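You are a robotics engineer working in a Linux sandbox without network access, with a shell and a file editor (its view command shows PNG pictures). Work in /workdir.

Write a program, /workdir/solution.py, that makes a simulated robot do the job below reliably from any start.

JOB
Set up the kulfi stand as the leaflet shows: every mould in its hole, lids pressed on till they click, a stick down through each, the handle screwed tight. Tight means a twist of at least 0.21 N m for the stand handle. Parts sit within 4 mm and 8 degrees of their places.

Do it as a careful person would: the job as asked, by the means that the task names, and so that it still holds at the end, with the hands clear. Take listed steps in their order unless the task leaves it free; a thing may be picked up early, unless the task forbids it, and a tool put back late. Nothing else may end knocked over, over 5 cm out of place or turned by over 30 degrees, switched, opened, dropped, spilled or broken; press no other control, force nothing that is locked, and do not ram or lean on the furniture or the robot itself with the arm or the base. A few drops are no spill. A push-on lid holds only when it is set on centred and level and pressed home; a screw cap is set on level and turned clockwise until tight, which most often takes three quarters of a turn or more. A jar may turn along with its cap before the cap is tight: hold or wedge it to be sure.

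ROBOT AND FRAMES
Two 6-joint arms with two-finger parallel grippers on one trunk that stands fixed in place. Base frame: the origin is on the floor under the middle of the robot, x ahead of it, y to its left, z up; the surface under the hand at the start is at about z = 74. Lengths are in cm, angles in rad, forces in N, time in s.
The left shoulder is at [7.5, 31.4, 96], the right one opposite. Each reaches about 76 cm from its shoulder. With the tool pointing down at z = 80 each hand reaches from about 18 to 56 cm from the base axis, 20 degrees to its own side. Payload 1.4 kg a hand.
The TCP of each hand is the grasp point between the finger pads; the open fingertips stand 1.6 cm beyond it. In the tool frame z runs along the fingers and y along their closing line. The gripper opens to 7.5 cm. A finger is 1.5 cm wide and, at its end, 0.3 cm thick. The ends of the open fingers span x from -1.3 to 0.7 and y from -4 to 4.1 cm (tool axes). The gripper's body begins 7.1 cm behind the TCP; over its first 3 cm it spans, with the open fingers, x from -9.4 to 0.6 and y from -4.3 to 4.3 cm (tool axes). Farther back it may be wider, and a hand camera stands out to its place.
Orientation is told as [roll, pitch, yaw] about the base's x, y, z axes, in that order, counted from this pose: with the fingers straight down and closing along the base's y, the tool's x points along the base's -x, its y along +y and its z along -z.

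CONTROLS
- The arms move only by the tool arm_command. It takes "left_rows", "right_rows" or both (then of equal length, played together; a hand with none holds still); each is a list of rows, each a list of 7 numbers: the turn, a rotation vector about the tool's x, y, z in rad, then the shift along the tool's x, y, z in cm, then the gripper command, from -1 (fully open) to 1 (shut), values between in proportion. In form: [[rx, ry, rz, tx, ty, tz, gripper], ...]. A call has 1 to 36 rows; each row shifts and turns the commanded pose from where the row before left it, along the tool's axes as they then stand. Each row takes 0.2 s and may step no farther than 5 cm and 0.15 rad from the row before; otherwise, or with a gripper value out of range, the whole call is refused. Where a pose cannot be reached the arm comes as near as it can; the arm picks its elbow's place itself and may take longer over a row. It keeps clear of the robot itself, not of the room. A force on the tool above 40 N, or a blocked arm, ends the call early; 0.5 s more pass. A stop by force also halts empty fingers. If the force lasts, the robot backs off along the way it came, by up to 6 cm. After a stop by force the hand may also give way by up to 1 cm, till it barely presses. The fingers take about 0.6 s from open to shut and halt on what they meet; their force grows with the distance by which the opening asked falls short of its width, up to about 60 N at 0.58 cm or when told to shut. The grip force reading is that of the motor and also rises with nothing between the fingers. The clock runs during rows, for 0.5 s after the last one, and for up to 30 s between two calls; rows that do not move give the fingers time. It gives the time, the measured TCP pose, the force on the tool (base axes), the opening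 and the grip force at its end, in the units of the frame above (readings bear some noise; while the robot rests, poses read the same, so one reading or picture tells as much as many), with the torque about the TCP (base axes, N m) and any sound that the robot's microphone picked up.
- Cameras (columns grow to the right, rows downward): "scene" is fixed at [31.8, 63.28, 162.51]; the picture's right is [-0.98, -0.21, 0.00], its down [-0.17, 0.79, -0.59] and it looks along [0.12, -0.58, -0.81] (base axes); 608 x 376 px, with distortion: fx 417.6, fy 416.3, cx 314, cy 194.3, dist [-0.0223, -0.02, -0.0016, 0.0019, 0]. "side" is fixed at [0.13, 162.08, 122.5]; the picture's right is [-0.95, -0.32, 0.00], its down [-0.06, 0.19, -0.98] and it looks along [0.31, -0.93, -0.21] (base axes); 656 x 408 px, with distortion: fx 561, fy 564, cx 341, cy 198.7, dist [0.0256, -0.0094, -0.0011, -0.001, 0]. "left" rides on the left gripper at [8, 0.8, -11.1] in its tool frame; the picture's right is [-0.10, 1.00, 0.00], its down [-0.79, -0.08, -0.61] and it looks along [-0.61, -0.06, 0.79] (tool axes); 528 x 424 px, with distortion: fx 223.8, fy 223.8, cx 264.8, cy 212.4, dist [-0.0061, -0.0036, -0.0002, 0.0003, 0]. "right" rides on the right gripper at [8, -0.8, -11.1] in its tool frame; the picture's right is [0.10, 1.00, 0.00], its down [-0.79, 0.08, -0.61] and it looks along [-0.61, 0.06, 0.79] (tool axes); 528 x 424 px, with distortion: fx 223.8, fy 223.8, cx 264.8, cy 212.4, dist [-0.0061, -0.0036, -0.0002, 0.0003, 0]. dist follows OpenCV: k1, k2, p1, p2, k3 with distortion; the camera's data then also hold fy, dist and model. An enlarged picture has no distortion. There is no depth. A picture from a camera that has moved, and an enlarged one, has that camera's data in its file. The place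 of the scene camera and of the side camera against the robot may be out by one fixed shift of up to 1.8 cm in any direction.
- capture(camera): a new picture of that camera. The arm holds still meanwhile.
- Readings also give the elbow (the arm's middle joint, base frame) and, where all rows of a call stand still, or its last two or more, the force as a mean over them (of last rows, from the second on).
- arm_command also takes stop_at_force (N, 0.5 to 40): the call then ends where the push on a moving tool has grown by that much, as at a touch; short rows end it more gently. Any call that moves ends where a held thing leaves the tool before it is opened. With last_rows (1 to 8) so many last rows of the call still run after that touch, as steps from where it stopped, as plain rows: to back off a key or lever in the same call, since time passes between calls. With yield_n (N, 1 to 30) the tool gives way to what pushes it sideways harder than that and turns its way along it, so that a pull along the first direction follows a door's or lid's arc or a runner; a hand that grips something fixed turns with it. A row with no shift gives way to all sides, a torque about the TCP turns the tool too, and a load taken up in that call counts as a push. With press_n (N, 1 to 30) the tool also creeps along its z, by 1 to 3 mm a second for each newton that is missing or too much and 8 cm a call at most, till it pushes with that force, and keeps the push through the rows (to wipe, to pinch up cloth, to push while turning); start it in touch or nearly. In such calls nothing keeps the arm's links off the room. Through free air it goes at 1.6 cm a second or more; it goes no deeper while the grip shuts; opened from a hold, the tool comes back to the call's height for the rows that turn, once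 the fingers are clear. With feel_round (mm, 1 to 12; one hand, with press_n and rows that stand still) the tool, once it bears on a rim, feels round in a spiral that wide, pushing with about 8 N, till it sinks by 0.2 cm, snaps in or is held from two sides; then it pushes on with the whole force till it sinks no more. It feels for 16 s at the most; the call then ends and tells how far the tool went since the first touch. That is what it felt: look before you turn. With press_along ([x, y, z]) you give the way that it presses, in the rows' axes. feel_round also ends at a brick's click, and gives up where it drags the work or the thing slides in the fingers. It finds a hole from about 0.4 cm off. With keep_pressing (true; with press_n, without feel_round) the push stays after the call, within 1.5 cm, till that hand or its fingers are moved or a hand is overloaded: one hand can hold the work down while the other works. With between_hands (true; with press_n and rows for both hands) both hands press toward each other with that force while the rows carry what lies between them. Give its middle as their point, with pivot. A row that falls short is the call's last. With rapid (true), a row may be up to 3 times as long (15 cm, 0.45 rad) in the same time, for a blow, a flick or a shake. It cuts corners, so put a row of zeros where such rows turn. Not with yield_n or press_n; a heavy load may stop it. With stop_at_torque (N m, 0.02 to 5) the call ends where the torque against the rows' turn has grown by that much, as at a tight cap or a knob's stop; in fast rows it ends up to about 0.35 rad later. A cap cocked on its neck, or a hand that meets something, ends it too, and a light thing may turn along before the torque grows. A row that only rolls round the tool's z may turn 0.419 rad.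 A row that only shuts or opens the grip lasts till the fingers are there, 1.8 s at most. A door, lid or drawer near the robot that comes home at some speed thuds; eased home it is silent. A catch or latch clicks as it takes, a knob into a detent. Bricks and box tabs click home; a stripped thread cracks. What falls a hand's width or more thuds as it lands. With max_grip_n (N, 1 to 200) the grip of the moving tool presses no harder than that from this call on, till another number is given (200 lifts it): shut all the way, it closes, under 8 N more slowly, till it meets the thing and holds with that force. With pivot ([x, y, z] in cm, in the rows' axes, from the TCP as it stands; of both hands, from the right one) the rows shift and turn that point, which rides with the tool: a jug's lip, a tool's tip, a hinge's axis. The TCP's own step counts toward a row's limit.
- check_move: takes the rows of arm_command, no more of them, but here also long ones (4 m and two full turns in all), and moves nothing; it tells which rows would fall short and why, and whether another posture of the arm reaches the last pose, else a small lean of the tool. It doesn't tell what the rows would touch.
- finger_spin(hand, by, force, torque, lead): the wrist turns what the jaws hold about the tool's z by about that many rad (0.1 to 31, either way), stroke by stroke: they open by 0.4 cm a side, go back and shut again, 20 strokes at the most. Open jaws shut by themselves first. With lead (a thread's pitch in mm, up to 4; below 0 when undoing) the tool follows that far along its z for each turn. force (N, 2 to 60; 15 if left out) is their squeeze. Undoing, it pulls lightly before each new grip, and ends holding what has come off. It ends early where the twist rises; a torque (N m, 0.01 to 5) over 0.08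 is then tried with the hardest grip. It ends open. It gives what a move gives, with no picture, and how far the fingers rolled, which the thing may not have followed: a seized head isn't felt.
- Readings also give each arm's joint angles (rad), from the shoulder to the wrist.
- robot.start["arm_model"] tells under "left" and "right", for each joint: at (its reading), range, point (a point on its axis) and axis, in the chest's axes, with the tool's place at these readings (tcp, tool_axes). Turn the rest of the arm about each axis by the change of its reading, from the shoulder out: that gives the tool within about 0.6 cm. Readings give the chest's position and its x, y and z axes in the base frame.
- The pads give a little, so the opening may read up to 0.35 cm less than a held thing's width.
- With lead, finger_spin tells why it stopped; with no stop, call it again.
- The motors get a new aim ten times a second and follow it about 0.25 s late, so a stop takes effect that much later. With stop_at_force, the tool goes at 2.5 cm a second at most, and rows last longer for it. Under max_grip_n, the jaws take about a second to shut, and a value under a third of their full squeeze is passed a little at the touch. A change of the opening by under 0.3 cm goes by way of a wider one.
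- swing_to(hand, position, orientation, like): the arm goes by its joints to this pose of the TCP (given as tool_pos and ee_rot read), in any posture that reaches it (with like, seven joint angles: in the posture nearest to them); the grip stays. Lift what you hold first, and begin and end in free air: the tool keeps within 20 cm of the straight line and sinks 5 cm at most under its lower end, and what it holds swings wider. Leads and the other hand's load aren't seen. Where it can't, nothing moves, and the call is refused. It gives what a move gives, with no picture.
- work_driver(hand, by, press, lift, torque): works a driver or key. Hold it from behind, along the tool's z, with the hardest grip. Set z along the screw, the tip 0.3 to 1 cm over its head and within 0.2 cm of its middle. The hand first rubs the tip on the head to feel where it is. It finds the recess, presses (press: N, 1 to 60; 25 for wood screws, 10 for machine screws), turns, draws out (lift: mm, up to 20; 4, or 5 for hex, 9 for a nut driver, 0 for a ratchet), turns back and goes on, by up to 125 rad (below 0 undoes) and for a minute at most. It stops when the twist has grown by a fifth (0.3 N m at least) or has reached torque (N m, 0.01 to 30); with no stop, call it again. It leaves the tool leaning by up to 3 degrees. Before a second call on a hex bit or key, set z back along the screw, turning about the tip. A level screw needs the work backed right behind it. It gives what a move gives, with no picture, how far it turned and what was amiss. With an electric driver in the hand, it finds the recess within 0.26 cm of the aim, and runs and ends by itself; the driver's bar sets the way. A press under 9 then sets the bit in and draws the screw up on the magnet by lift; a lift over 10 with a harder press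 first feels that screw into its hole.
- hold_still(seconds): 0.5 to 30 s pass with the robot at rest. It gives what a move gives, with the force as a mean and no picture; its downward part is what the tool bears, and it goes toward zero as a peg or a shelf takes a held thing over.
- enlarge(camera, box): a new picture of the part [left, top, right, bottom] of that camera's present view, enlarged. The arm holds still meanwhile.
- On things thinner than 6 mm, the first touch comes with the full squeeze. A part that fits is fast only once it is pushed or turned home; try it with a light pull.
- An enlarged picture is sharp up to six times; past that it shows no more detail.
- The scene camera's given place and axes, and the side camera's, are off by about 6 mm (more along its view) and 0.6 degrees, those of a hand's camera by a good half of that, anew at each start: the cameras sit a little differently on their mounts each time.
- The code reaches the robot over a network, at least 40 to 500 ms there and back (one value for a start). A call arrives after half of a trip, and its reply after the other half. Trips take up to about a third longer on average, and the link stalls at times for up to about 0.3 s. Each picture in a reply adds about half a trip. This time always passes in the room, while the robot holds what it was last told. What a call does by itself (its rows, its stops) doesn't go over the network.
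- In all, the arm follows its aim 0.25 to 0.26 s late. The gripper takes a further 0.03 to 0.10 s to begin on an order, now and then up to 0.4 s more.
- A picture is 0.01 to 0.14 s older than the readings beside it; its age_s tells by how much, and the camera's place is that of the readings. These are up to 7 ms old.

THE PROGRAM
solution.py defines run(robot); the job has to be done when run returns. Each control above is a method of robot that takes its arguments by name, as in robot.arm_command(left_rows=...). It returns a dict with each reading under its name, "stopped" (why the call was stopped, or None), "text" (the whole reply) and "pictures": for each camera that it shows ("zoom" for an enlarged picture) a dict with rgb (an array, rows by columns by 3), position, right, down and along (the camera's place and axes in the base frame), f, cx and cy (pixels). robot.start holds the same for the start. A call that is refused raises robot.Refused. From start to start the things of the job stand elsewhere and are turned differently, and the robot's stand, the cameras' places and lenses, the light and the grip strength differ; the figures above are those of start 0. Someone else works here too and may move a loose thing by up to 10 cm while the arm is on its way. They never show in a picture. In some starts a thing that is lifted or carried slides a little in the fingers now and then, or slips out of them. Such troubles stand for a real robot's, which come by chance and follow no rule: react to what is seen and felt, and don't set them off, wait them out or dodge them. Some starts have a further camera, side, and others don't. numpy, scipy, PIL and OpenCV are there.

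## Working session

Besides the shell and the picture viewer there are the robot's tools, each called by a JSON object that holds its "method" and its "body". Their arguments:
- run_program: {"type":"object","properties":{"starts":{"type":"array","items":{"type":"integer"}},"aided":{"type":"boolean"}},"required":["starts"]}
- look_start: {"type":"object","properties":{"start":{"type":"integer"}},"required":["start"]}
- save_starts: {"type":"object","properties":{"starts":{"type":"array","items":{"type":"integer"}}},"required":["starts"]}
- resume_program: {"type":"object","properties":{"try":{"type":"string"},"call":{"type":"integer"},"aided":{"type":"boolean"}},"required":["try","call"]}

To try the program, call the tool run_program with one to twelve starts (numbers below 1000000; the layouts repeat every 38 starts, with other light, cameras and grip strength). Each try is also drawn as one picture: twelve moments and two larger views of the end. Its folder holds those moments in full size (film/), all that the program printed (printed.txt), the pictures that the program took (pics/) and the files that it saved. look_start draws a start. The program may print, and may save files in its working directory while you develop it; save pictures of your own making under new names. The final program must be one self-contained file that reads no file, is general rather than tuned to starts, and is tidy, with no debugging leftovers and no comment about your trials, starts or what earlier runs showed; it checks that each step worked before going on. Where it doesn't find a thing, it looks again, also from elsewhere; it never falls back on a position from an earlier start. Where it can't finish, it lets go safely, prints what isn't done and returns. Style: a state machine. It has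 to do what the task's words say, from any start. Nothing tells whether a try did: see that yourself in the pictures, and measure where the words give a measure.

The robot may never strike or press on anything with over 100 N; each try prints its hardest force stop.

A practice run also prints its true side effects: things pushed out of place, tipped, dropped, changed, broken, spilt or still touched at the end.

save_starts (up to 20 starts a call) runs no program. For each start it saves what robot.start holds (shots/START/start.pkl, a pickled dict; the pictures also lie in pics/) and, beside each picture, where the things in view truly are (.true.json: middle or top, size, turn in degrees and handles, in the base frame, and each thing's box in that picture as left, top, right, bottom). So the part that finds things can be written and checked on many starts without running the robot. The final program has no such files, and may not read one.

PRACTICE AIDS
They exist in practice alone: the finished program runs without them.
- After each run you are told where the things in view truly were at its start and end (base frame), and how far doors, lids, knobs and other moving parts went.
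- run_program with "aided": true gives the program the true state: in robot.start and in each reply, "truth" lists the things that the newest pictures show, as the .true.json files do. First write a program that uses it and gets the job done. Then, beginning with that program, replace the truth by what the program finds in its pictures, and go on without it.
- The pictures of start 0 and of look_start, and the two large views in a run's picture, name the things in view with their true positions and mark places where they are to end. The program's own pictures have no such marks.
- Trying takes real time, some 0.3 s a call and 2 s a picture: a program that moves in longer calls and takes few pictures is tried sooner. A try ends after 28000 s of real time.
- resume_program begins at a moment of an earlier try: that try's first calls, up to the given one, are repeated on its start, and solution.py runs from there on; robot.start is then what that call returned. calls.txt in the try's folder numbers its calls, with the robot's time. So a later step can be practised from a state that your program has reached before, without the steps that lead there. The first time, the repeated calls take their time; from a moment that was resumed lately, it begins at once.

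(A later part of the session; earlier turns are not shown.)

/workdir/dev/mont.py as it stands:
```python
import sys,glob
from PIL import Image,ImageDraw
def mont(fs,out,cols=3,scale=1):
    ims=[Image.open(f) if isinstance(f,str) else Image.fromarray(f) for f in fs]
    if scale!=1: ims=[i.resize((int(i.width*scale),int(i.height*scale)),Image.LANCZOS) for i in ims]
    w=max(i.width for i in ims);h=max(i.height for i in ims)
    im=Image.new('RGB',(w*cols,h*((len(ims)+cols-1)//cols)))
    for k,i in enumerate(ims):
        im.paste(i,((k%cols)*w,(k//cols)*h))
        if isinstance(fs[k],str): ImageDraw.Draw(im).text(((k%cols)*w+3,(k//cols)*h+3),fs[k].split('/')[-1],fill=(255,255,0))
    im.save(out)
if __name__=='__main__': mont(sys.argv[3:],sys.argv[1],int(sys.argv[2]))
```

```bash
cd /workdir; uptime; for s in 117 118 119 120 121 122 123 124 125 126 127 128; do echo $s $(stat -c %y runs/044_start$s/film.png | cut -c12-19) $(ls runs/044_start$s/pics/*.png | wc -l); done; for s in 117 118 119 120 122 123 124 125 126 127 128 121; do ls runs/044_start$s/pics/*.png | tail -1; done > /tmp/l.txt; python dev/mont.py /tmp/end.png 4 $(cat /tmp/l.txt); ls runs/044_start121
```

```text
 07:00:07 up 21:09,  0 users,  load average: 0.01, 0.19, 0.34
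117 00:00:00 181
118 00:00:00 181
119 00:00:00 192
120 00:00:00 200
121 00:00:00 529
122 00:00:00 181
123 00:00:00 181
124 00:00:00 181
125 00:00:00 181
126 00:00:00 193
127 00:00:00 205
128 00:00:00 183
calls.txt
film
film.png
pics
printed.txt
solution.py
```

View /tmp/end.png

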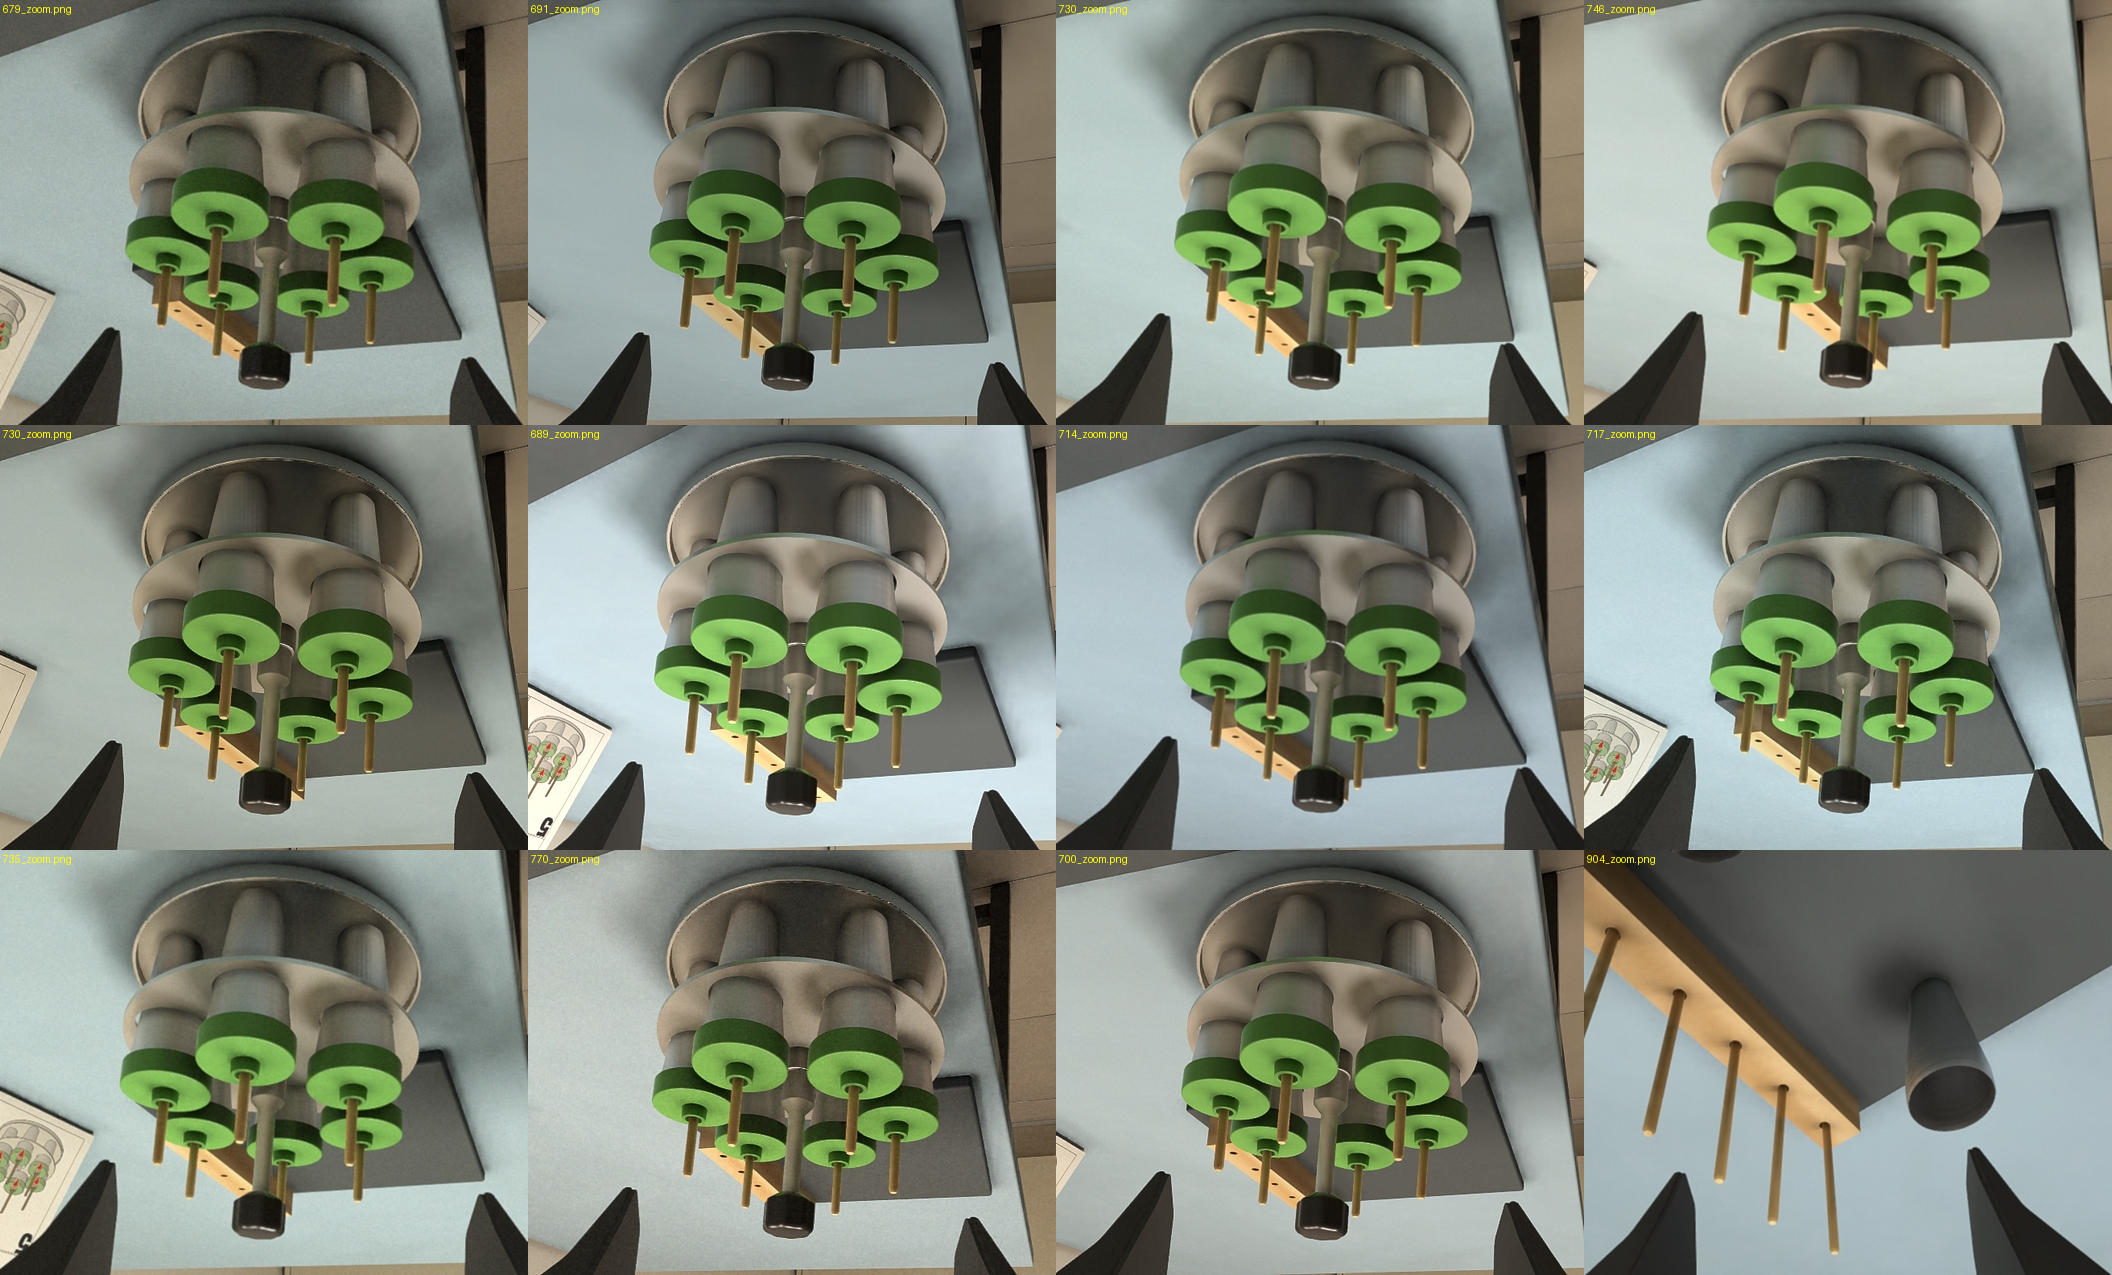

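View /workdir/runs/044_start121/film.png

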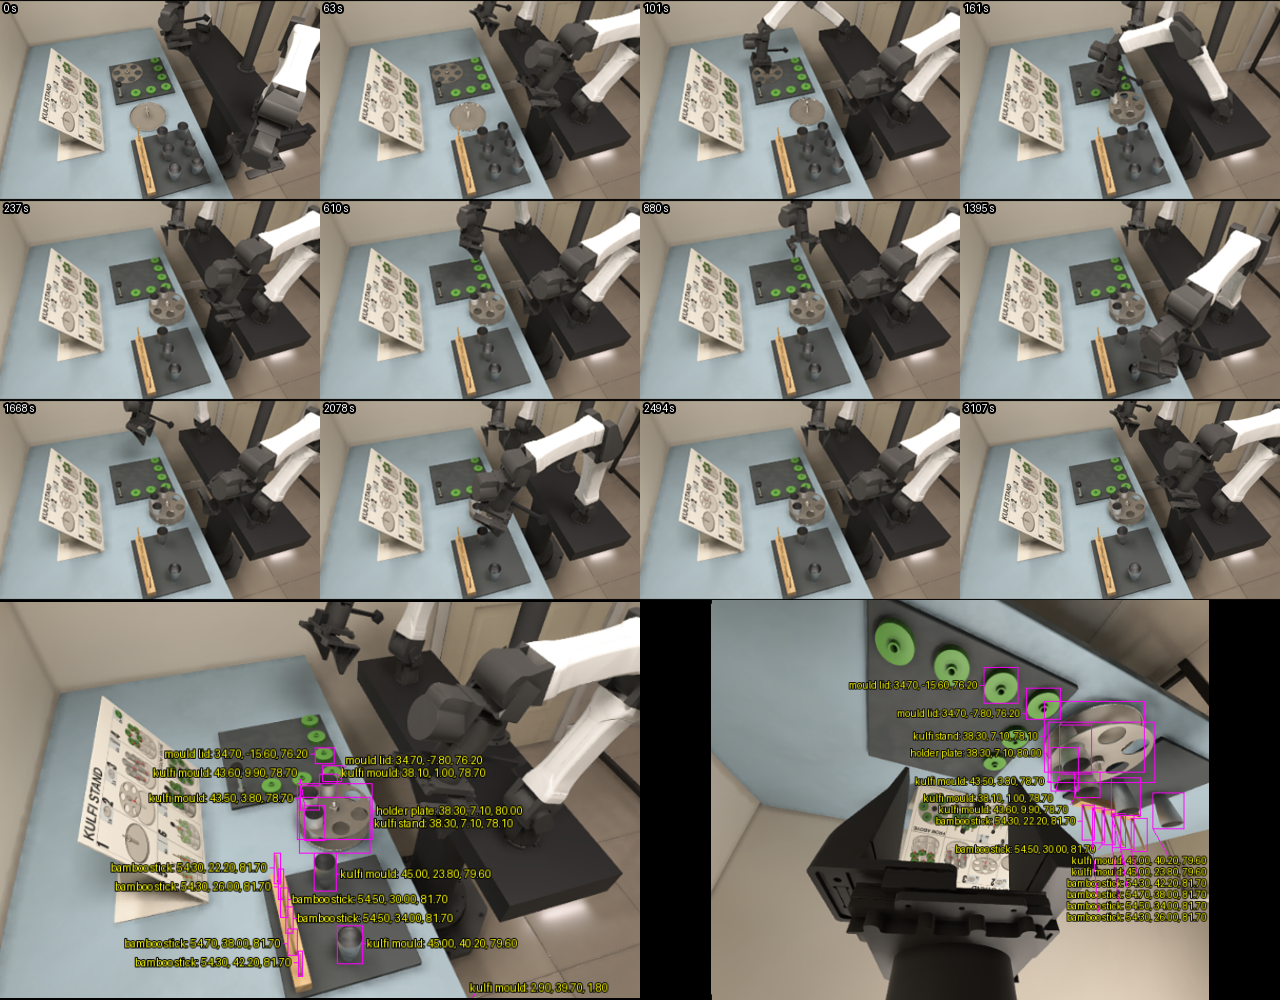

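```bash
cd /workdir; cat runs/044_start121/printed.txt; awk '{print}' runs/044_start121/calls.txt | sed -n '85,135p' | tr '\n' ';'; echo; ls runs/044_start121/pics/*.png | sed -n '36,75p' | xargs -n1 basename | tr '\n' ' '; ls runs/044_start121/film; cat dev/mont.py
```

```text
aim: the mould slipped out of the left hand
pick_fallen: the fingers did not close on the mould as they should
pick_fallen: the mould is not where it should be
pick_fallen: the fingers did not close on the mould as they should
search: a mould is nowhere to be seen
search: a mould is nowhere to be seen
search: a mould is nowhere to be seen
not done: the handle is not tight; still to be placed: 0 plate, 3 mould, 6 lid, 6 stick, 1 handle
85 173.6 s enlarge;86 175.8 s arm_command;87 176.7 s arm_command;88 179.1 s arm_command;89 180.1 s arm_command;90 184.8 s arm_command;91 184.9 s enlarge;92 185.1 s enlarge;93 188.2 s arm_command;94 189.1 s arm_command;95 189.9 s arm_command;96 190.0 s enlarge;97 190.2 s enlarge;98 192.9 s arm_command;99 193.7 s arm_command;100 194.6 s arm_command;101 196.4 s arm_command;102 199.6 s arm_command;103 200.8 s arm_command;104 202.4 s arm_command;105 202.6 s enlarge;106 202.7 s enlarge;107 209.9 s arm_command;108 210.1 s enlarge;109 212.2 s arm_command;110 213.1 s arm_command;111 213.9 s arm_command;112 216.3 s arm_command;113 217.3 s arm_command;114 219.8 s arm_command;115 220.8 s arm_command;116 222.3 s arm_command;117 223.3 s arm_command;118 229.4 s arm_command;119 229.5 s capture;120 229.7 s capture;121 229.9 s enlarge;122 230.1 s enlarge;123 237.0 s arm_command;124 237.1 s capture;125 237.3 s enlarge;126 243.9 s arm_command;127 244.1 s capture;128 244.2 s enlarge;129 278.1 s arm_command;130 278.3 s capture;131 278.4 s capture;132 278.6 s enlarge;133 278.8 s enlarge;134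 283.3 s arm_command;135 283.4 s capture;
131_zoom.png 134_zoom.png 146_left.png 147_right.png 148_zoom.png 149_zoom.png 152_left.png 153_zoom.png 155_left.png 156_zoom.png 159_left.png 160_right.png 161_zoom.png 162_zoom.png 164_left.png 165_zoom.png 168_left.png 169_right.png 170_zoom.png 171_zoom.png 173_left.png 174_zoom.png 177_left.png 178_right.png 179_zoom.png 180_zoom.png 182_left.png 183_zoom.png 185_left.png 186_zoom.png 189_left.png 190_right.png 191_zoom.png 192_zoom.png 194_left.png 195_zoom.png 197_left.png 198_zoom.png 202_right.png 203_left.png 00_0s.png
01_63s.png
02_101s.png
03_161s.png
04_237s.png
05_610s.png
06_880s.png
07_1395s.png
08_1668s.png
09_2078s.png
10_2494s.png
11_3107s.png
import sys,glob
from PIL import Image,ImageDraw
def mont(fs,out,cols=3,scale=1):
    ims=[Image.open(f) if isinstance(f,str) else Image.fromarray(f) for f in fs]
    if scale!=1: ims=[i.resize((int(i.width*scale),int(i.height*scale)),Image.LANCZOS) for i in ims]
    w=max(i.width for i in ims);h=max(i.height for i in ims)
    im=Image.new('RGB',(w*cols,h*((len(ims)+cols-1)//cols)))
    for k,i in enumerate(ims):
        im.paste(i,((k%cols)*w,(k//cols)*h))
        if isinstance(fs[k],str): ImageDraw.Draw(im).text(((k%cols)*w+3,(k//cols)*h+3),fs[k].split('/')[-1],fill=(255,255,0))
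    im.save(out)
if __name__=='__main__': mont(sys.argv[3:],sys.argv[1],int(sys.argv[2]))
```

```bash
cd /workdir; P=runs/044_start121/pics; python dev/mont.py /tmp/m.png 3 $P/134_zoom.png $P/146_left.png $P/147_right.png $P/148_zoom.png $P/152_left.png $P/155_left.png; grep -n "cannot reach" -r runs/03[01]*/printed.txt | wc -l; diff <(sed -n '/def lower/,/does not come down/p' /tmp/src_031/d_hand.py) <(sed -n '/def lower/,/does not come down/p' src/d_hand.py); diff <(sed -n '/def aim/,/come to rest/p' /tmp/src_031/h_job.py) <(sed -n '/def aim/,/come to rest/p' src/h_job.py); diff <(sed -n '/def berth_on_stand/,/return None/p' /tmp/src_031/h_job.py) <(sed -n '/def berth_on_stand/,/return None/p' src/h_job.py)
```

```text
4
7,8c7,8
<         for _ in range(20):
<             miss = self.load.p - frame.carry(foot)
---
>         for moves in range(20):
>             miss, askew = self.load.p - frame.carry(foot), not moves and self.load.pose.tilt > UPRIGHT
14c14
<             elif length(miss[:2]) > within and rises < 2:
---
>             elif (askew or length(miss[:2]) > within) and rises < 2:
13c13
<             if look and mouth.miss(part) < 0.45 and part.pose.tilt < 0.03:
---
>             if look and mouth.miss(part) < 0.45 and part.pose.tilt <= UPRIGHT:
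8c8
<             frame = roomiest(self.world, hand, options, hand.grasp.release, [self.part, self.mouth.base], depth + 1.5)
---
>             frame = roomiest(self.world, hand, options, [hand.grasp.release], [self.part, self.mouth.base], depth + 1.5)
```

View /tmp/m.png

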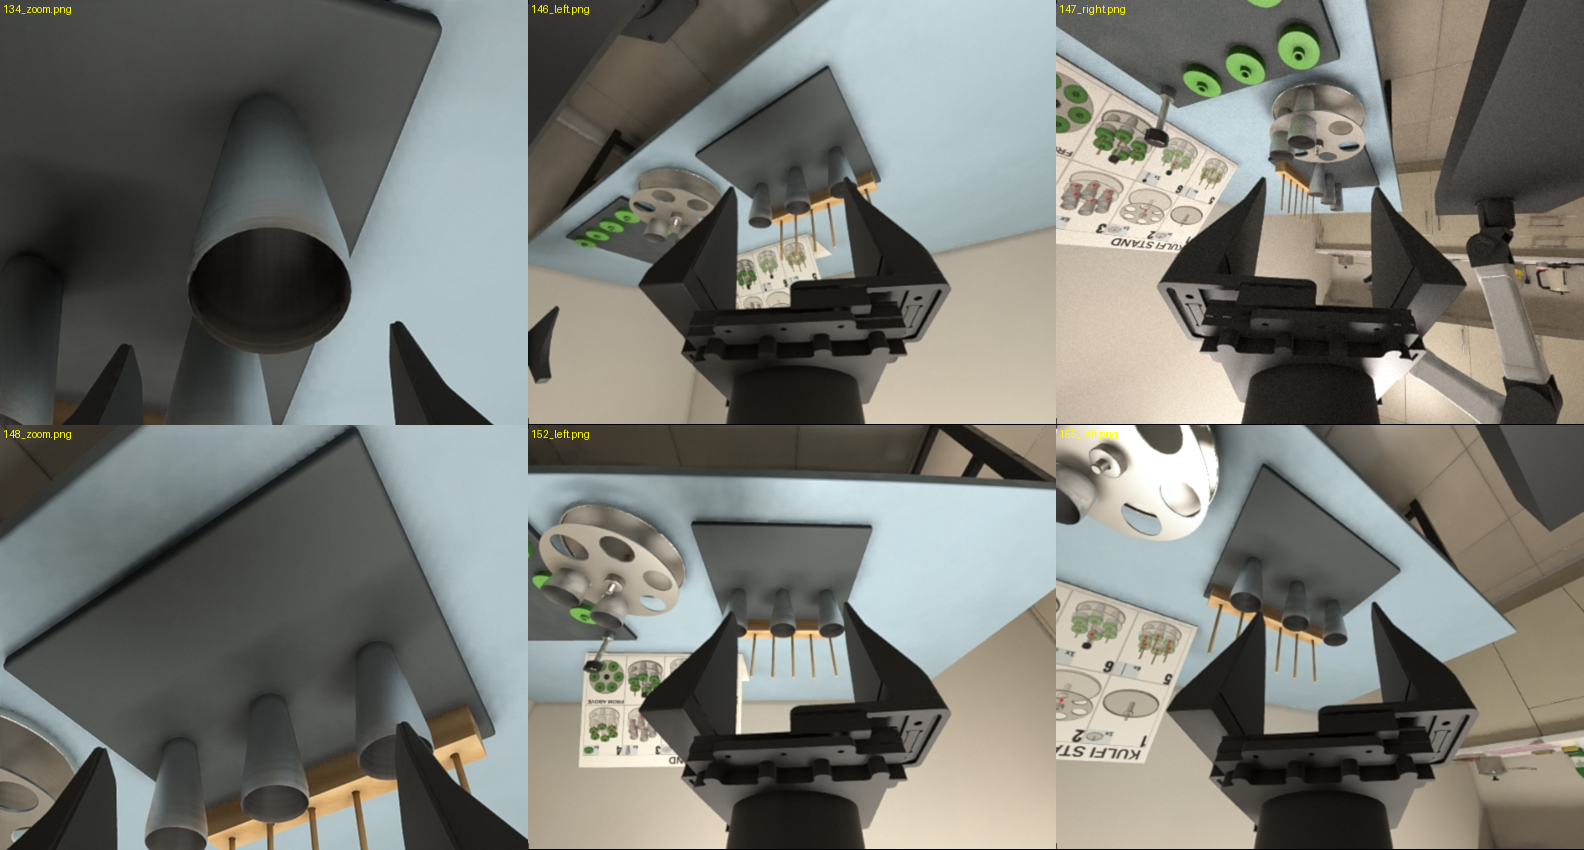

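{"method": "run_program", "body": {"starts": [129,130,131,132,133,134,135,136]}}

```text
start 129: the program ran to its end; ended at 1023 s after 640 calls; force stops 0; side effects: none; picture: runs/045_start129/film.png
truly, at the start (base frame, cm): kulfi stand middle [47.0, 7.5, 78.1], turned -94.0 degrees; holder plate middle [52.4, -26.2, 76.0], turned -80.0 degrees; kulfi mould middle [37.5, 40.1, 79.6], turned -91.0 degrees; kulfi mould middle [37.4, 31.9, 79.6], turned -91.0 degrees; kulfi mould middle [37.3, 23.7, 79.6], turned -91.0 degrees; kulfi mould middle [46.0, 40.0, 79.6], turned -91.0 degrees; kulfi mould middle [45.9, 31.8, 79.6], turned -91.0 degrees; kulfi mould middle [45.8, 23.6, 79.6], turned -91.0 degrees; bamboo stick middle [55.4, 41.8, 81.7], turned -91.0 degrees; bamboo stick middle [55.7, 37.6, 81.7], turned -91.0 degrees; bamboo stick middle [55.4, 33.6, 81.7], turned -91.0 degrees; bamboo stick middle [55.4, 29.6, 81.7], turned -91.0 degrees; bamboo stick middle [55.4, 25.6, 81.7], turned -91.0 degrees; bamboo stick middle [55.1, 21.8, 81.7], turned -91.0 degrees; mould lid middle [36.1, -7.4, 76.2], turned -94.0 degrees; mould lid middle [35.6, -15.2, 76.2], turned -94.0 degrees
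truly, at the end (base frame, cm): kulfi stand middle [40.0, 7.2, 78.1], turned -91.0 degrees; holder plate middle [40.1, 7.2, 80.0], turned -32.0 degrees; kulfi mould middle [39.9, 1.2, 78.7], turned -98.0 degrees; kulfi mould middle [45.1, 4.0, 78.7], turned -124.0 degrees; kulfi mould middle [45.4, 10.0, 78.7], turned -154.0 degrees; kulfi mould middle [34.9, 10.4, 78.7], turned -165.0 degrees; kulfi mould middle [40.3, 13.3, 78.7], turned -117.0 degrees; kulfi mould middle [34.7, 4.4, 78.7], turned -120.0 degrees; bamboo stick middle [34.8, 10.4, 81.1], turned -137.0 degrees; bamboo stick middle [34.7, 4.3, 81.1], turned -142.0 degrees; bamboo stick middle [40.3, 13.3, 81.1], turned -120.0 degrees; bamboo stick middle [39.9, 1.1, 81.1], turned -129.0 degrees; bamboo stick middle [45.4, 9.9, 81.1], turned -109.0 degrees; bamboo stick middle [45.1, 4.0, 81.1], turned -111.0 degrees; mould lid middle [34.9, 10.4, 83.1], turned -82.0 degrees; mould lid middle [45.1, 4.0, 83.1], turned -66.0 degrees
the stand is set up; the handle bore a twist of 0.46 N m

start 130: the program ran to its end; ended at 970 s after 646 calls; force stops 0; side effects: none; picture: runs/045_start130/film.png
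truly, at the start (base frame, cm): kulfi stand middle [52.4, 6.6, 78.1], turned -90.0 degrees; holder plate middle [51.3, -27.5, 76.0], turned -74.0 degrees; kulfi mould middle [36.5, 40.2, 79.6], turned -90.0 degrees; kulfi mould middle [36.5, 32.0, 79.6], turned -90.0 degrees; kulfi mould middle [36.5, 23.8, 79.6], turned -90.0 degrees; kulfi mould middle [45.0, 40.2, 79.6], turned -90.0 degrees; kulfi mould middle [45.0, 32.0, 79.6], turned -90.0 degrees; kulfi mould middle [45.0, 23.8, 79.6], turned -90.0 degrees; bamboo stick middle [54.3, 42.2, 81.7], turned -90.0 degrees; bamboo stick middle [54.7, 38.0, 81.7], turned -90.0 degrees; bamboo stick middle [54.5, 34.0, 81.7], turned -90.0 degrees; bamboo stick middle [54.5, 30.0, 81.7], turned -90.0 degrees; bamboo stick middle [54.3, 26.0, 81.7], turned -90.0 degrees; bamboo stick middle [54.3, 22.2, 81.7], turned -90.0 degrees; mould lid middle [33.2, -10.5, 76.2], turned -88.0 degrees; mould lid middle [33.5, -18.3, 76.2], turned -88.0 degrees
truly, at the end (base frame, cm): kulfi stand middle [36.5, 5.7, 78.1], turned -89.0 degrees; holder plate middle [36.6, 5.7, 80.0], turned -25.0 degrees; kulfi mould middle [41.5, 9.2, 78.7], turned -167.0 degrees; kulfi mould middle [42.1, 3.1, 78.7], turned -129.0 degrees; kulfi mould middle [37.2, -0.3, 78.7], turned -61.0 degrees; kulfi mould middle [31.1, 8.2, 78.7], turned 146.0 degrees; kulfi mould middle [31.8, 2.3, 78.7], turned -139.0 degrees; kulfi mould middle [36.0, 11.7, 78.7], turned -110.0 degrees; bamboo stick middle [31.1, 8.3, 81.1], turned -143.0 degrees; bamboo stick middle [35.9, 11.7, 81.1], turned -130.0 degrees; bamboo stick middle [31.7, 2.2, 81.1], turned -141.0 degrees; bamboo stick middle [41.6, 9.2, 81.1], turned -119.0 degrees; bamboo stick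 middle [37.2, -0.3, 81.1], turned -127.0 degrees; bamboo stick middle [42.1, 3.1, 81.1], turned -115.0 degrees; mould lid middle [31.1, 8.2, 83.1], turned -65.0 degrees; mould lid middle [42.1, 3.1, 83.1], turned -47.0 degrees
the stand is set up; the handle bore a twist of 0.60 N m

start 131: the program ran to its end; ended at 1043 s after 661 calls; force stops 0; side effects: none; picture: runs/045_start131/film.png
truly, at the start (base frame, cm): kulfi stand middle [53.4, 7.7, 78.1], turned -91.0 degrees; holder plate middle [53.7, -27.6, 76.0], turned -72.0 degrees; kulfi mould middle [36.5, 40.2, 79.6], turned -90.0 degrees; kulfi mould middle [36.5, 32.0, 79.6], turned -90.0 degrees; kulfi mould middle [36.5, 23.8, 79.6], turned -90.0 degrees; kulfi mould middle [45.0, 40.2, 79.6], turned -90.0 degrees; kulfi mould middle [45.0, 32.0, 79.6], turned -90.0 degrees; kulfi mould middle [45.0, 23.8, 79.6], turned -90.0 degrees; bamboo stick middle [54.3, 42.2, 81.7], turned -90.0 degrees; bamboo stick middle [54.7, 38.0, 81.7], turned -90.0 degrees; bamboo stick middle [54.5, 34.0, 81.7], turned -90.0 degrees; bamboo stick middle [54.5, 30.0, 81.7], turned -90.0 degrees; bamboo stick middle [54.3, 26.0, 81.7], turned -90.0 degrees; bamboo stick middle [54.3, 22.2, 81.7], turned -90.0 degrees; mould lid middle [35.2, -11.0, 76.2], turned -86.0 degrees; mould lid middle [35.7, -18.8, 76.2], turned -86.0 degrees
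truly, at the end (base frame, cm): kulfi stand middle [38.3, 5.3, 78.1], turned -90.0 degrees; holder plate middle [38.4, 5.3, 80.0], turned -24.0 degrees; kulfi mould middle [43.2, 8.7, 78.7], turned -177.0 degrees; kulfi mould middle [43.7, 2.9, 78.7], turned -128.0 degrees; kulfi mould middle [39.0, -0.7, 78.7], turned -61.0 degrees; kulfi mould middle [32.8, 7.7, 78.7], turned 147.0 degrees; kulfi mould middle [33.5, 1.7, 78.7], turned -139.0 degrees; kulfi mould middle [37.8, 11.3, 78.7], turned -110.0 degrees; bamboo stick middle [32.7, 7.7, 81.1], turned -143.0 degrees; bamboo stick middle [37.9, 11.2, 81.1], turned -130.0 degrees; bamboo stick middle [33.6, 1.7, 81.1], turned -139.0 degrees; bamboo stick middle [43.2, 8.8, 81.1], turned -119.0 degrees; bamboo stick middle [39.0, -0.7, 81.1], turned -127.0 degrees; bamboo stick middle [43.8, 2.9, 81.1], turned -114.0 degrees; mould lid middle [32.8, 7.7, 83.1], turned -63.0 degrees; mould lid middle [43.7, 2.9, 83.1], turned -44.0 degrees
the stand is set up; the handle bore a twist of 0.45 N m

start 132: the program ran to its end; ended at 1097 s after 688 calls; force stops 0; side effects: none; picture: runs/045_start132/film.png
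truly, at the start (base frame, cm): kulfi stand middle [46.1, 8.5, 78.1], turned -92.0 degrees; holder plate middle [55.3, -25.9, 76.0], turned -66.0 degrees; kulfi mould middle [36.6, 40.6, 79.6], turned -89.0 degrees; kulfi mould middle [36.8, 32.4, 79.6], turned -89.0 degrees; kulfi mould middle [37.1, 24.2, 79.6], turned -89.0 degrees; kulfi mould middle [45.1, 40.8, 79.6], turned -89.0 degrees; kulfi mould middle [45.3, 32.6, 79.6], turned -89.0 degrees; kulfi mould middle [45.6, 24.4, 79.6], turned -89.0 degrees; bamboo stick middle [54.4, 43.0, 81.7], turned -89.0 degrees; bamboo stick middle [54.9, 38.8, 81.7], turned -89.0 degrees; bamboo stick middle [54.8, 34.8, 81.7], turned -89.0 degrees; bamboo stick middle [54.9, 30.8, 81.7], turned -89.0 degrees; bamboo stick middle [54.8, 26.8, 81.7], turned -89.0 degrees; bamboo stick middle [54.9, 23.0, 81.7], turned -89.0 degrees; mould lid middle [35.1, -11.4, 76.2], turned -80.0 degrees; mould lid middle [36.4, -19.1, 76.2], turned -80.0 degrees
truly, at the end (base frame, cm): kulfi stand middle [38.8, 5.1, 78.1], turned -91.0 degrees; holder plate middle [38.9, 5.0, 80.0], turned -26.0 degrees; kulfi mould middle [43.8, 8.5, 78.7], turned -170.0 degrees; kulfi mould middle [44.3, 2.5, 78.7], turned -133.0 degrees; kulfi mould middle [39.4, -0.9, 78.7], turned -64.0 degrees; kulfi mould middle [33.5, 7.6, 78.7], turned -158.0 degrees; kulfi mould middle [34.0, 1.7, 78.7], turned -132.0 degrees; kulfi mould middle [38.5, 11.1, 78.7], turned -116.0 degrees; bamboo stick middle [33.6, 7.6, 81.1], turned -147.0 degrees; bamboo stick middle [38.4, 11.1, 81.1], turned -134.0 degrees; bamboo stick middle [33.9, 1.7, 81.1], turned -144.0 degrees; bamboo stick middle [43.9, 8.5, 81.1], turned -122.0 degrees; bamboo stick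 middle [39.4, -1.0, 81.1], turned -131.0 degrees; bamboo stick middle [44.4, 2.5, 81.1], turned -118.0 degrees; mould lid middle [33.5, 7.6, 83.1], turned -61.0 degrees; mould lid middle [38.5, 11.1, 83.1], turned -100.0 degrees
pick: the stand is not where it should be
the stand is set up; the handle bore a twist of 0.49 N m

start 133: the program ran to its end; ended at 1191 s after 648 calls; force stops 0; side effects: none; picture: runs/045_start133/film.png
truly, at the start (base frame, cm): kulfi stand middle [50.5, 7.7, 78.1], turned -87.0 degrees; holder plate middle [52.2, -25.2, 76.0], turned -74.0 degrees; kulfi mould middle [36.5, 40.2, 79.6], turned -90.0 degrees; kulfi mould middle [36.5, 32.0, 79.6], turned -90.0 degrees; kulfi mould middle [36.5, 23.8, 79.6], turned -90.0 degrees; kulfi mould middle [45.0, 40.2, 79.6], turned -90.0 degrees; kulfi mould middle [45.0, 32.0, 79.6], turned -90.0 degrees; kulfi mould middle [45.0, 23.8, 79.6], turned -90.0 degrees; bamboo stick middle [54.3, 42.2, 81.7], turned -90.0 degrees; bamboo stick middle [54.7, 38.0, 81.7], turned -90.0 degrees; bamboo stick middle [54.5, 34.0, 81.7], turned -90.0 degrees; bamboo stick middle [54.5, 30.0, 81.7], turned -90.0 degrees; bamboo stick middle [54.3, 26.0, 81.7], turned -90.0 degrees; bamboo stick middle [54.3, 22.2, 81.7], turned -90.0 degrees; mould lid middle [34.1, -8.2, 76.2], turned -88.0 degrees; mould lid middle [34.4, -16.0, 76.2], turned -88.0 degrees
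truly, at the end (base frame, cm): kulfi stand middle [37.7, 6.6, 78.1], turned -85.0 degrees; holder plate middle [37.7, 6.6, 80.0], turned -28.0 degrees; kulfi mould middle [42.8, 9.8, 78.7], turned -174.0 degrees; kulfi mould middle [43.0, 3.8, 78.7], turned -127.0 degrees; kulfi mould middle [38.0, 0.5, 78.7], turned -70.0 degrees; kulfi mould middle [32.5, 9.4, 78.7], turned 140.0 degrees; kulfi mould middle [32.6, 3.5, 78.7], turned -135.0 degrees; kulfi mould middle [37.6, 12.6, 78.7], turned -106.0 degrees; bamboo stick middle [32.6, 9.4, 81.1], turned -139.0 degrees; bamboo stick middle [37.7, 12.6, 81.1], turned -128.0 degrees; bamboo stick middle [32.6, 3.4, 81.1], turned -138.0 degrees; bamboo stick middle [42.8, 9.8, 81.1], turned -116.0 degrees; bamboo stick middle [37.9, 0.5, 81.1], turned -125.0 degrees; bamboo stick middle [43.1, 3.7, 81.1], turned -112.0 degrees; mould lid middle [32.5, 9.4, 83.1], turned -77.0 degrees; mould lid middle [43.0, 3.8, 83.1], turned -60.0 degrees
aim: the right hand cannot reach [43.8  9.6 86.4]
the stand is set up; the handle bore a twist of 0.49 N m

start 134: the program ran to its end; ended at 1008 s after 667 calls; force stops 0; side effects: none; picture: runs/045_start134/film.png
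truly, at the start (base frame, cm): kulfi stand middle [46.2, 7.9, 78.1], turned -96.0 degrees; holder plate middle [51.5, -27.3, 76.0], turned -84.0 degrees; kulfi mould middle [36.5, 40.2, 79.6], turned -90.0 degrees; kulfi mould middle [36.5, 32.0, 79.6], turned -90.0 degrees; kulfi mould middle [36.5, 23.8, 79.6], turned -90.0 degrees; kulfi mould middle [45.0, 40.2, 79.6], turned -90.0 degrees; kulfi mould middle [45.0, 32.0, 79.6], turned -90.0 degrees; kulfi mould middle [45.0, 23.8, 79.6], turned -90.0 degrees; bamboo stick middle [54.3, 42.2, 81.7], turned -90.0 degrees; bamboo stick middle [54.7, 38.0, 81.7], turned -90.0 degrees; bamboo stick middle [54.5, 34.0, 81.7], turned -90.0 degrees; bamboo stick middle [54.5, 30.0, 81.7], turned -90.0 degrees; bamboo stick middle [54.3, 26.0, 81.7], turned -90.0 degrees; bamboo stick middle [54.3, 22.2, 81.7], turned -90.0 degrees; mould lid middle [36.4, -7.4, 76.2], turned -98.0 degrees; mould lid middle [35.4, -15.1, 76.2], turned -98.0 degrees
truly, at the end (base frame, cm): kulfi stand middle [40.9, 7.9, 78.1], turned -102.0 degrees; holder plate middle [41.0, 7.8, 80.0], turned -43.0 degrees; kulfi mould middle [39.5, 2.0, 78.7], turned -106.0 degrees; kulfi mould middle [45.3, 3.7, 78.7], turned -135.0 degrees; kulfi mould middle [46.7, 9.5, 78.7], turned -160.0 degrees; kulfi mould middle [36.6, 12.0, 78.7], turned 127.0 degrees; kulfi mould middle [42.3, 13.7, 78.7], turned -125.0 degrees; kulfi mould middle [35.2, 6.1, 78.7], turned -128.0 degrees; bamboo stick middle [36.5, 12.1, 81.1], turned -149.0 degrees; bamboo stick middle [35.1, 6.2, 81.1], turned -145.0 degrees; bamboo stick middle [42.3, 13.7, 81.1], turned -126.0 degrees; bamboo stick middle [39.5, 2.0, 81.1], turned -137.0 degrees; bamboo stick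 middle [46.6, 9.4, 81.1], turned -118.0 degrees; bamboo stick middle [45.3, 3.7, 81.1], turned -120.0 degrees; mould lid middle [36.6, 12.0, 83.1], turned -104.0 degrees; mould lid middle [45.3, 3.7, 83.1], turned -79.0 degrees
aim: the right hand cannot reach [44.9  9.8 86.5]
the stand is set up; the handle bore a twist of 0.52 N m

start 135: the program ran to its end; ended at 1058 s after 624 calls; force stops 0; side effects: none; picture: runs/045_start135/film.png
truly, at the start (base frame, cm): kulfi stand middle [49.1, 7.0, 78.1], turned -82.0 degrees; holder plate middle [50.3, -28.6, 76.0], turned -75.0 degrees; kulfi mould middle [36.0, 41.1, 79.6], turned -93.0 degrees; kulfi mould middle [35.5, 33.0, 79.6], turned -93.0 degrees; kulfi mould middle [35.0, 24.8, 79.6], turned -93.0 degrees; kulfi mould middle [44.5, 40.7, 79.6], turned -93.0 degrees; kulfi mould middle [44.0, 32.5, 79.6], turned -93.0 degrees; kulfi mould middle [43.5, 24.3, 79.6], turned -93.0 degrees; bamboo stick middle [53.9, 42.1, 81.7], turned -93.0 degrees; bamboo stick middle [54.0, 37.9, 81.7], turned -93.0 degrees; bamboo stick middle [53.6, 33.9, 81.7], turned -93.0 degrees; bamboo stick middle [53.4, 29.9, 81.7], turned -93.0 degrees; bamboo stick middle [53.0, 25.9, 81.7], turned -93.0 degrees; bamboo stick middle [52.7, 22.1, 81.7], turned -93.0 degrees; mould lid middle [32.4, -11.3, 76.2], turned -89.0 degrees; mould lid middle [32.6, -19.1, 76.2], turned -89.0 degrees
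truly, at the end (base frame, cm): kulfi stand middle [37.1, 5.7, 78.1], turned -78.0 degrees; holder plate middle [37.1, 5.7, 80.0], turned -23.0 degrees; kulfi mould middle [41.9, 9.2, 78.7], turned -173.0 degrees; kulfi mould middle [37.9, -0.3, 78.7], turned -82.0 degrees; kulfi mould middle [42.7, 3.2, 78.7], turned -118.0 degrees; kulfi mould middle [31.7, 8.1, 78.7], turned 142.0 degrees; kulfi mould middle [36.4, 11.6, 78.7], turned -127.0 degrees; kulfi mould middle [32.3, 2.1, 78.7], turned -130.0 degrees; bamboo stick middle [31.7, 8.0, 81.1], turned -147.0 degrees; bamboo stick middle [36.4, 11.6, 81.1], turned -135.0 degrees; bamboo stick middle [32.4, 2.0, 81.1], turned -145.0 degrees; bamboo stick middle [41.9, 9.1, 81.1], turned -125.0 degrees; bamboo stick middle [37.9, -0.4, 81.1], turned -131.0 degrees; bamboo stick middle [42.7, 3.2, 81.1], turned -118.0 degrees; mould lid middle [31.7, 8.1, 83.1], turned -66.0 degrees; mould lid middle [42.7, 3.2, 83.1], turned -46.0 degrees
the stand is set up; the handle bore a twist of 0.45 N m

start 136: the program ran to its end; ended at 1218 s after 677 calls; force stops 0; side effects: none; picture: runs/045_start136/film.png
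truly, at the start (base frame, cm): kulfi stand middle [49.8, 7.7, 78.1], turned -91.0 degrees; holder plate middle [50.1, -27.1, 76.0], turned -76.0 degrees; kulfi mould middle [34.1, 40.7, 79.6], turned -94.0 degrees; kulfi mould middle [33.6, 32.6, 79.6], turned -94.0 degrees; kulfi mould middle [33.1, 24.4, 79.6], turned -94.0 degrees; kulfi mould middle [42.6, 40.2, 79.6], turned -94.0 degrees; kulfi mould middle [42.1, 32.0, 79.6], turned -94.0 degrees; kulfi mould middle [41.6, 23.8, 79.6], turned -94.0 degrees; bamboo stick middle [52.0, 41.6, 81.7], turned -94.0 degrees; bamboo stick middle [52.1, 37.5, 81.7], turned -94.0 degrees; bamboo stick middle [51.7, 33.4, 81.7], turned -94.0 degrees; bamboo stick middle [51.6, 29.4, 81.7], turned -94.0 degrees; bamboo stick middle [51.0, 25.4, 81.7], turned -94.0 degrees; bamboo stick middle [50.8, 21.6, 81.7], turned -94.0 degrees; mould lid middle [32.8, -9.2, 76.2], turned -90.0 degrees; mould lid middle [32.7, -17.0, 76.2], turned -90.0 degrees
truly, at the end (base frame, cm): kulfi stand middle [37.0, 6.7, 78.1], turned -89.0 degrees; holder plate middle [37.0, 6.7, 80.0], turned -35.0 degrees; kulfi mould middle [36.5, 0.9, 78.7], turned -106.0 degrees; kulfi mould middle [42.4, 9.2, 78.7], turned -176.0 degrees; kulfi mould middle [42.0, 3.2, 78.7], turned -116.0 degrees; kulfi mould middle [32.0, 10.2, 78.7], turned -174.0 degrees; kulfi mould middle [31.7, 4.3, 78.7], turned -140.0 degrees; kulfi mould middle [37.5, 12.7, 78.7], turned -111.0 degrees; bamboo stick middle [32.0, 10.2, 81.1], turned -143.0 degrees; bamboo stick middle [31.7, 4.2, 81.1], turned -146.0 degrees; bamboo stick middle [37.4, 12.8, 81.1], turned -125.0 degrees; bamboo stick middle [36.5, 0.8, 81.1], turned -135.0 degrees; bamboo stick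 middle [42.5, 9.2, 81.1], turned -115.0 degrees; bamboo stick middle [42.0, 3.2, 81.1], turned -116.0 degrees; mould lid middle [32.0, 10.2, 83.1], turned -68.0 degrees; mould lid middle [42.0, 3.2, 83.1], turned -61.0 degrees
pick: the plate is not where it should be
insert: the plate has caught on something
aim: the right hand cannot reach [42.2  9.2 86.4]
the stand is set up; the handle bore a twist of 0.53 N m
```

```bash
cd /workdir; cmp solution.py /tmp/final_044.py && cmp solution.py runs/045_start136/solution.py && cmp solution.py runs/044_start117/solution.py && echo "same file as tried"; python dev/lint.py; grep -n "log(\|# DEV\|truth\|open(" solution.py; for s in 129 130 131 132 133 134 135 136; do ls runs/045_start$s/pics/*.png | tail -1; done > /tmp/l.txt; python dev/mont.py /tmp/end.png 4 $(cat /tmp/l.txt); cat runs/04[45]_start*/printed.txt | grep -v "^$" | sed 's/\[.*\]//; s/twist of.*/twist/' | sort | uniq -c | sort -rn; grep -ho "twist of [0-9.]*" runs/04[45]_start*/printed.txt | sort | sed -n '1p;$p'; grep -l "not where" runs/04[45]_start*/printed.txt; grep -l "caught" runs/04[45]_start*/printed.txt
```

```text
same file as tried
     19 the stand is set up; the handle bore a twist
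      7 aim: the right hand cannot reach 
      3 search: a mould is nowhere to be seen
      3 pick: the stand is not where it should be
      3 pick: the plate is not where it should be
      2 pick_fallen: the fingers did not close on the mould as they should
      2 insert: the plate has caught on something
      2 insert: the lid has caught on something
      2 aim: the mould slipped out of the left hand
      1 screw: the stand is not where it was
      1 pick_fallen: the mould is not where it should be
      1 not done: the handle is not tight; still to be placed: 0 plate, 3 mould, 6 lid, 6 stick, 1 handle
twist of 0.45
twist of 0.64
runs/044_start119/printed.txt
runs/044_start120/printed.txt
runs/044_start121/printed.txt
runs/044_start126/printed.txt
runs/044_start127/printed.txt
runs/045_start132/printed.txt
runs/045_start136/printed.txt
runs/044_start120/printed.txt
runs/044_start127/printed.txt
runs/045_start136/printed.txt
```

View /tmp/end.png

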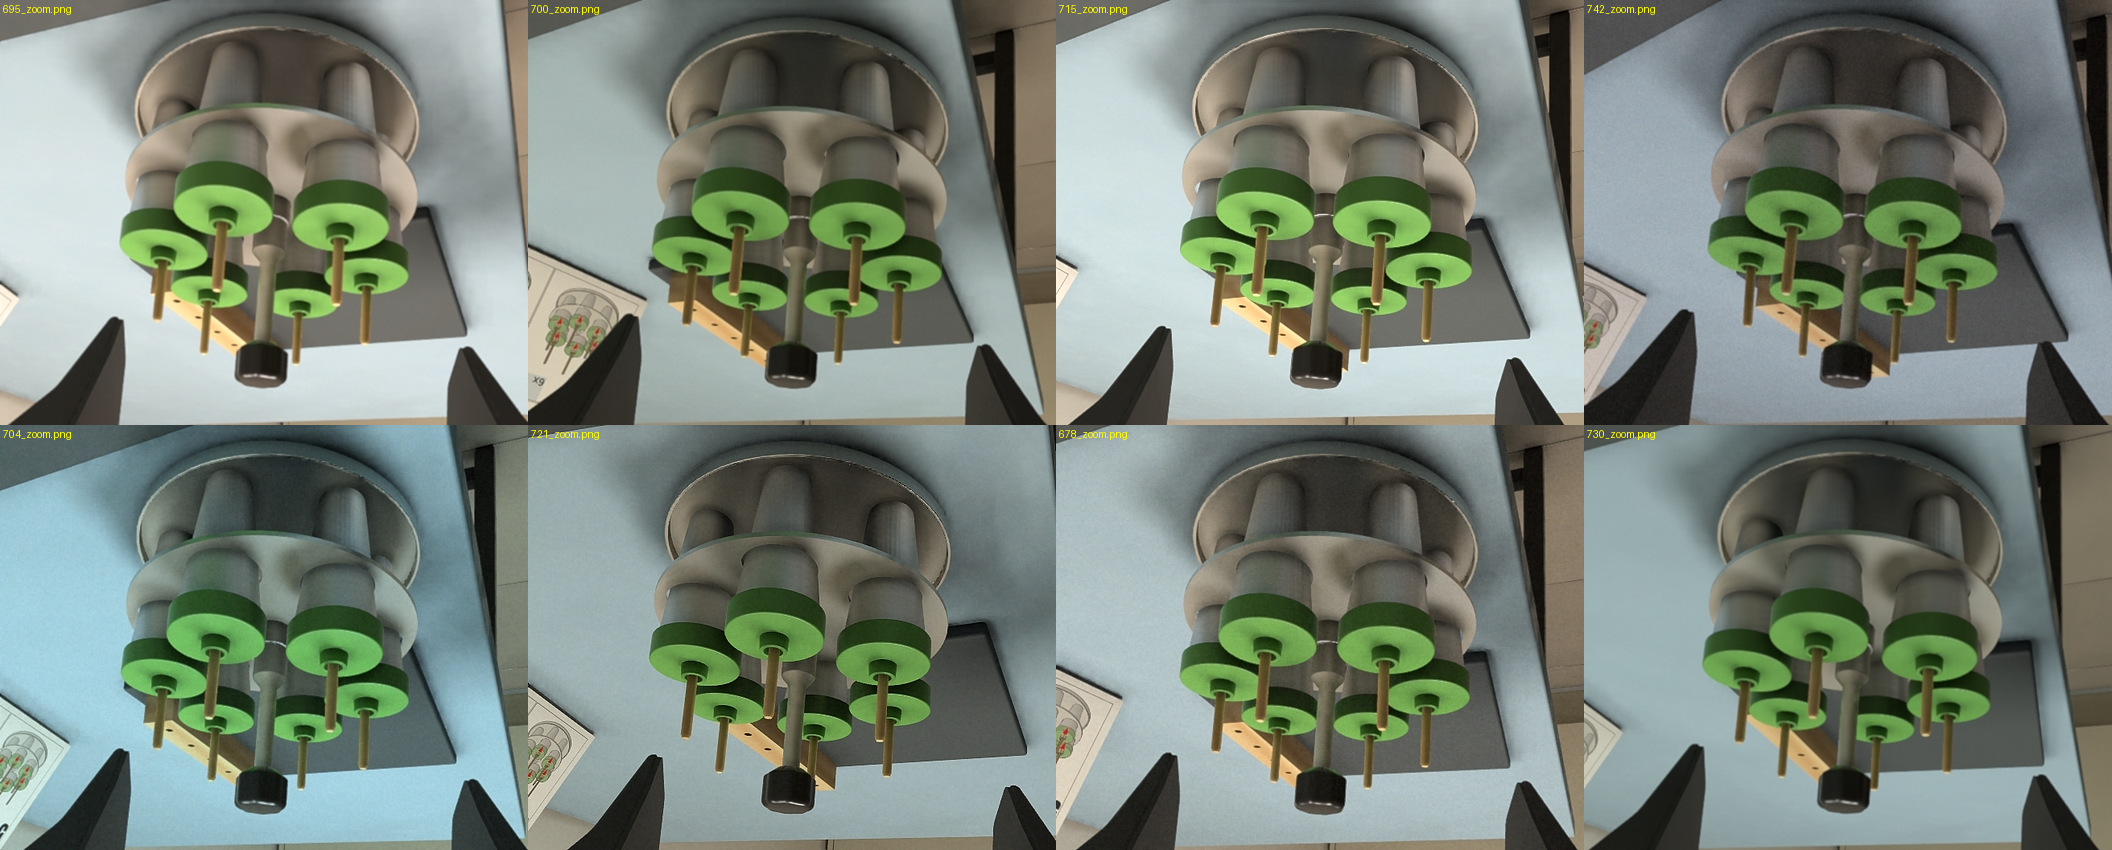

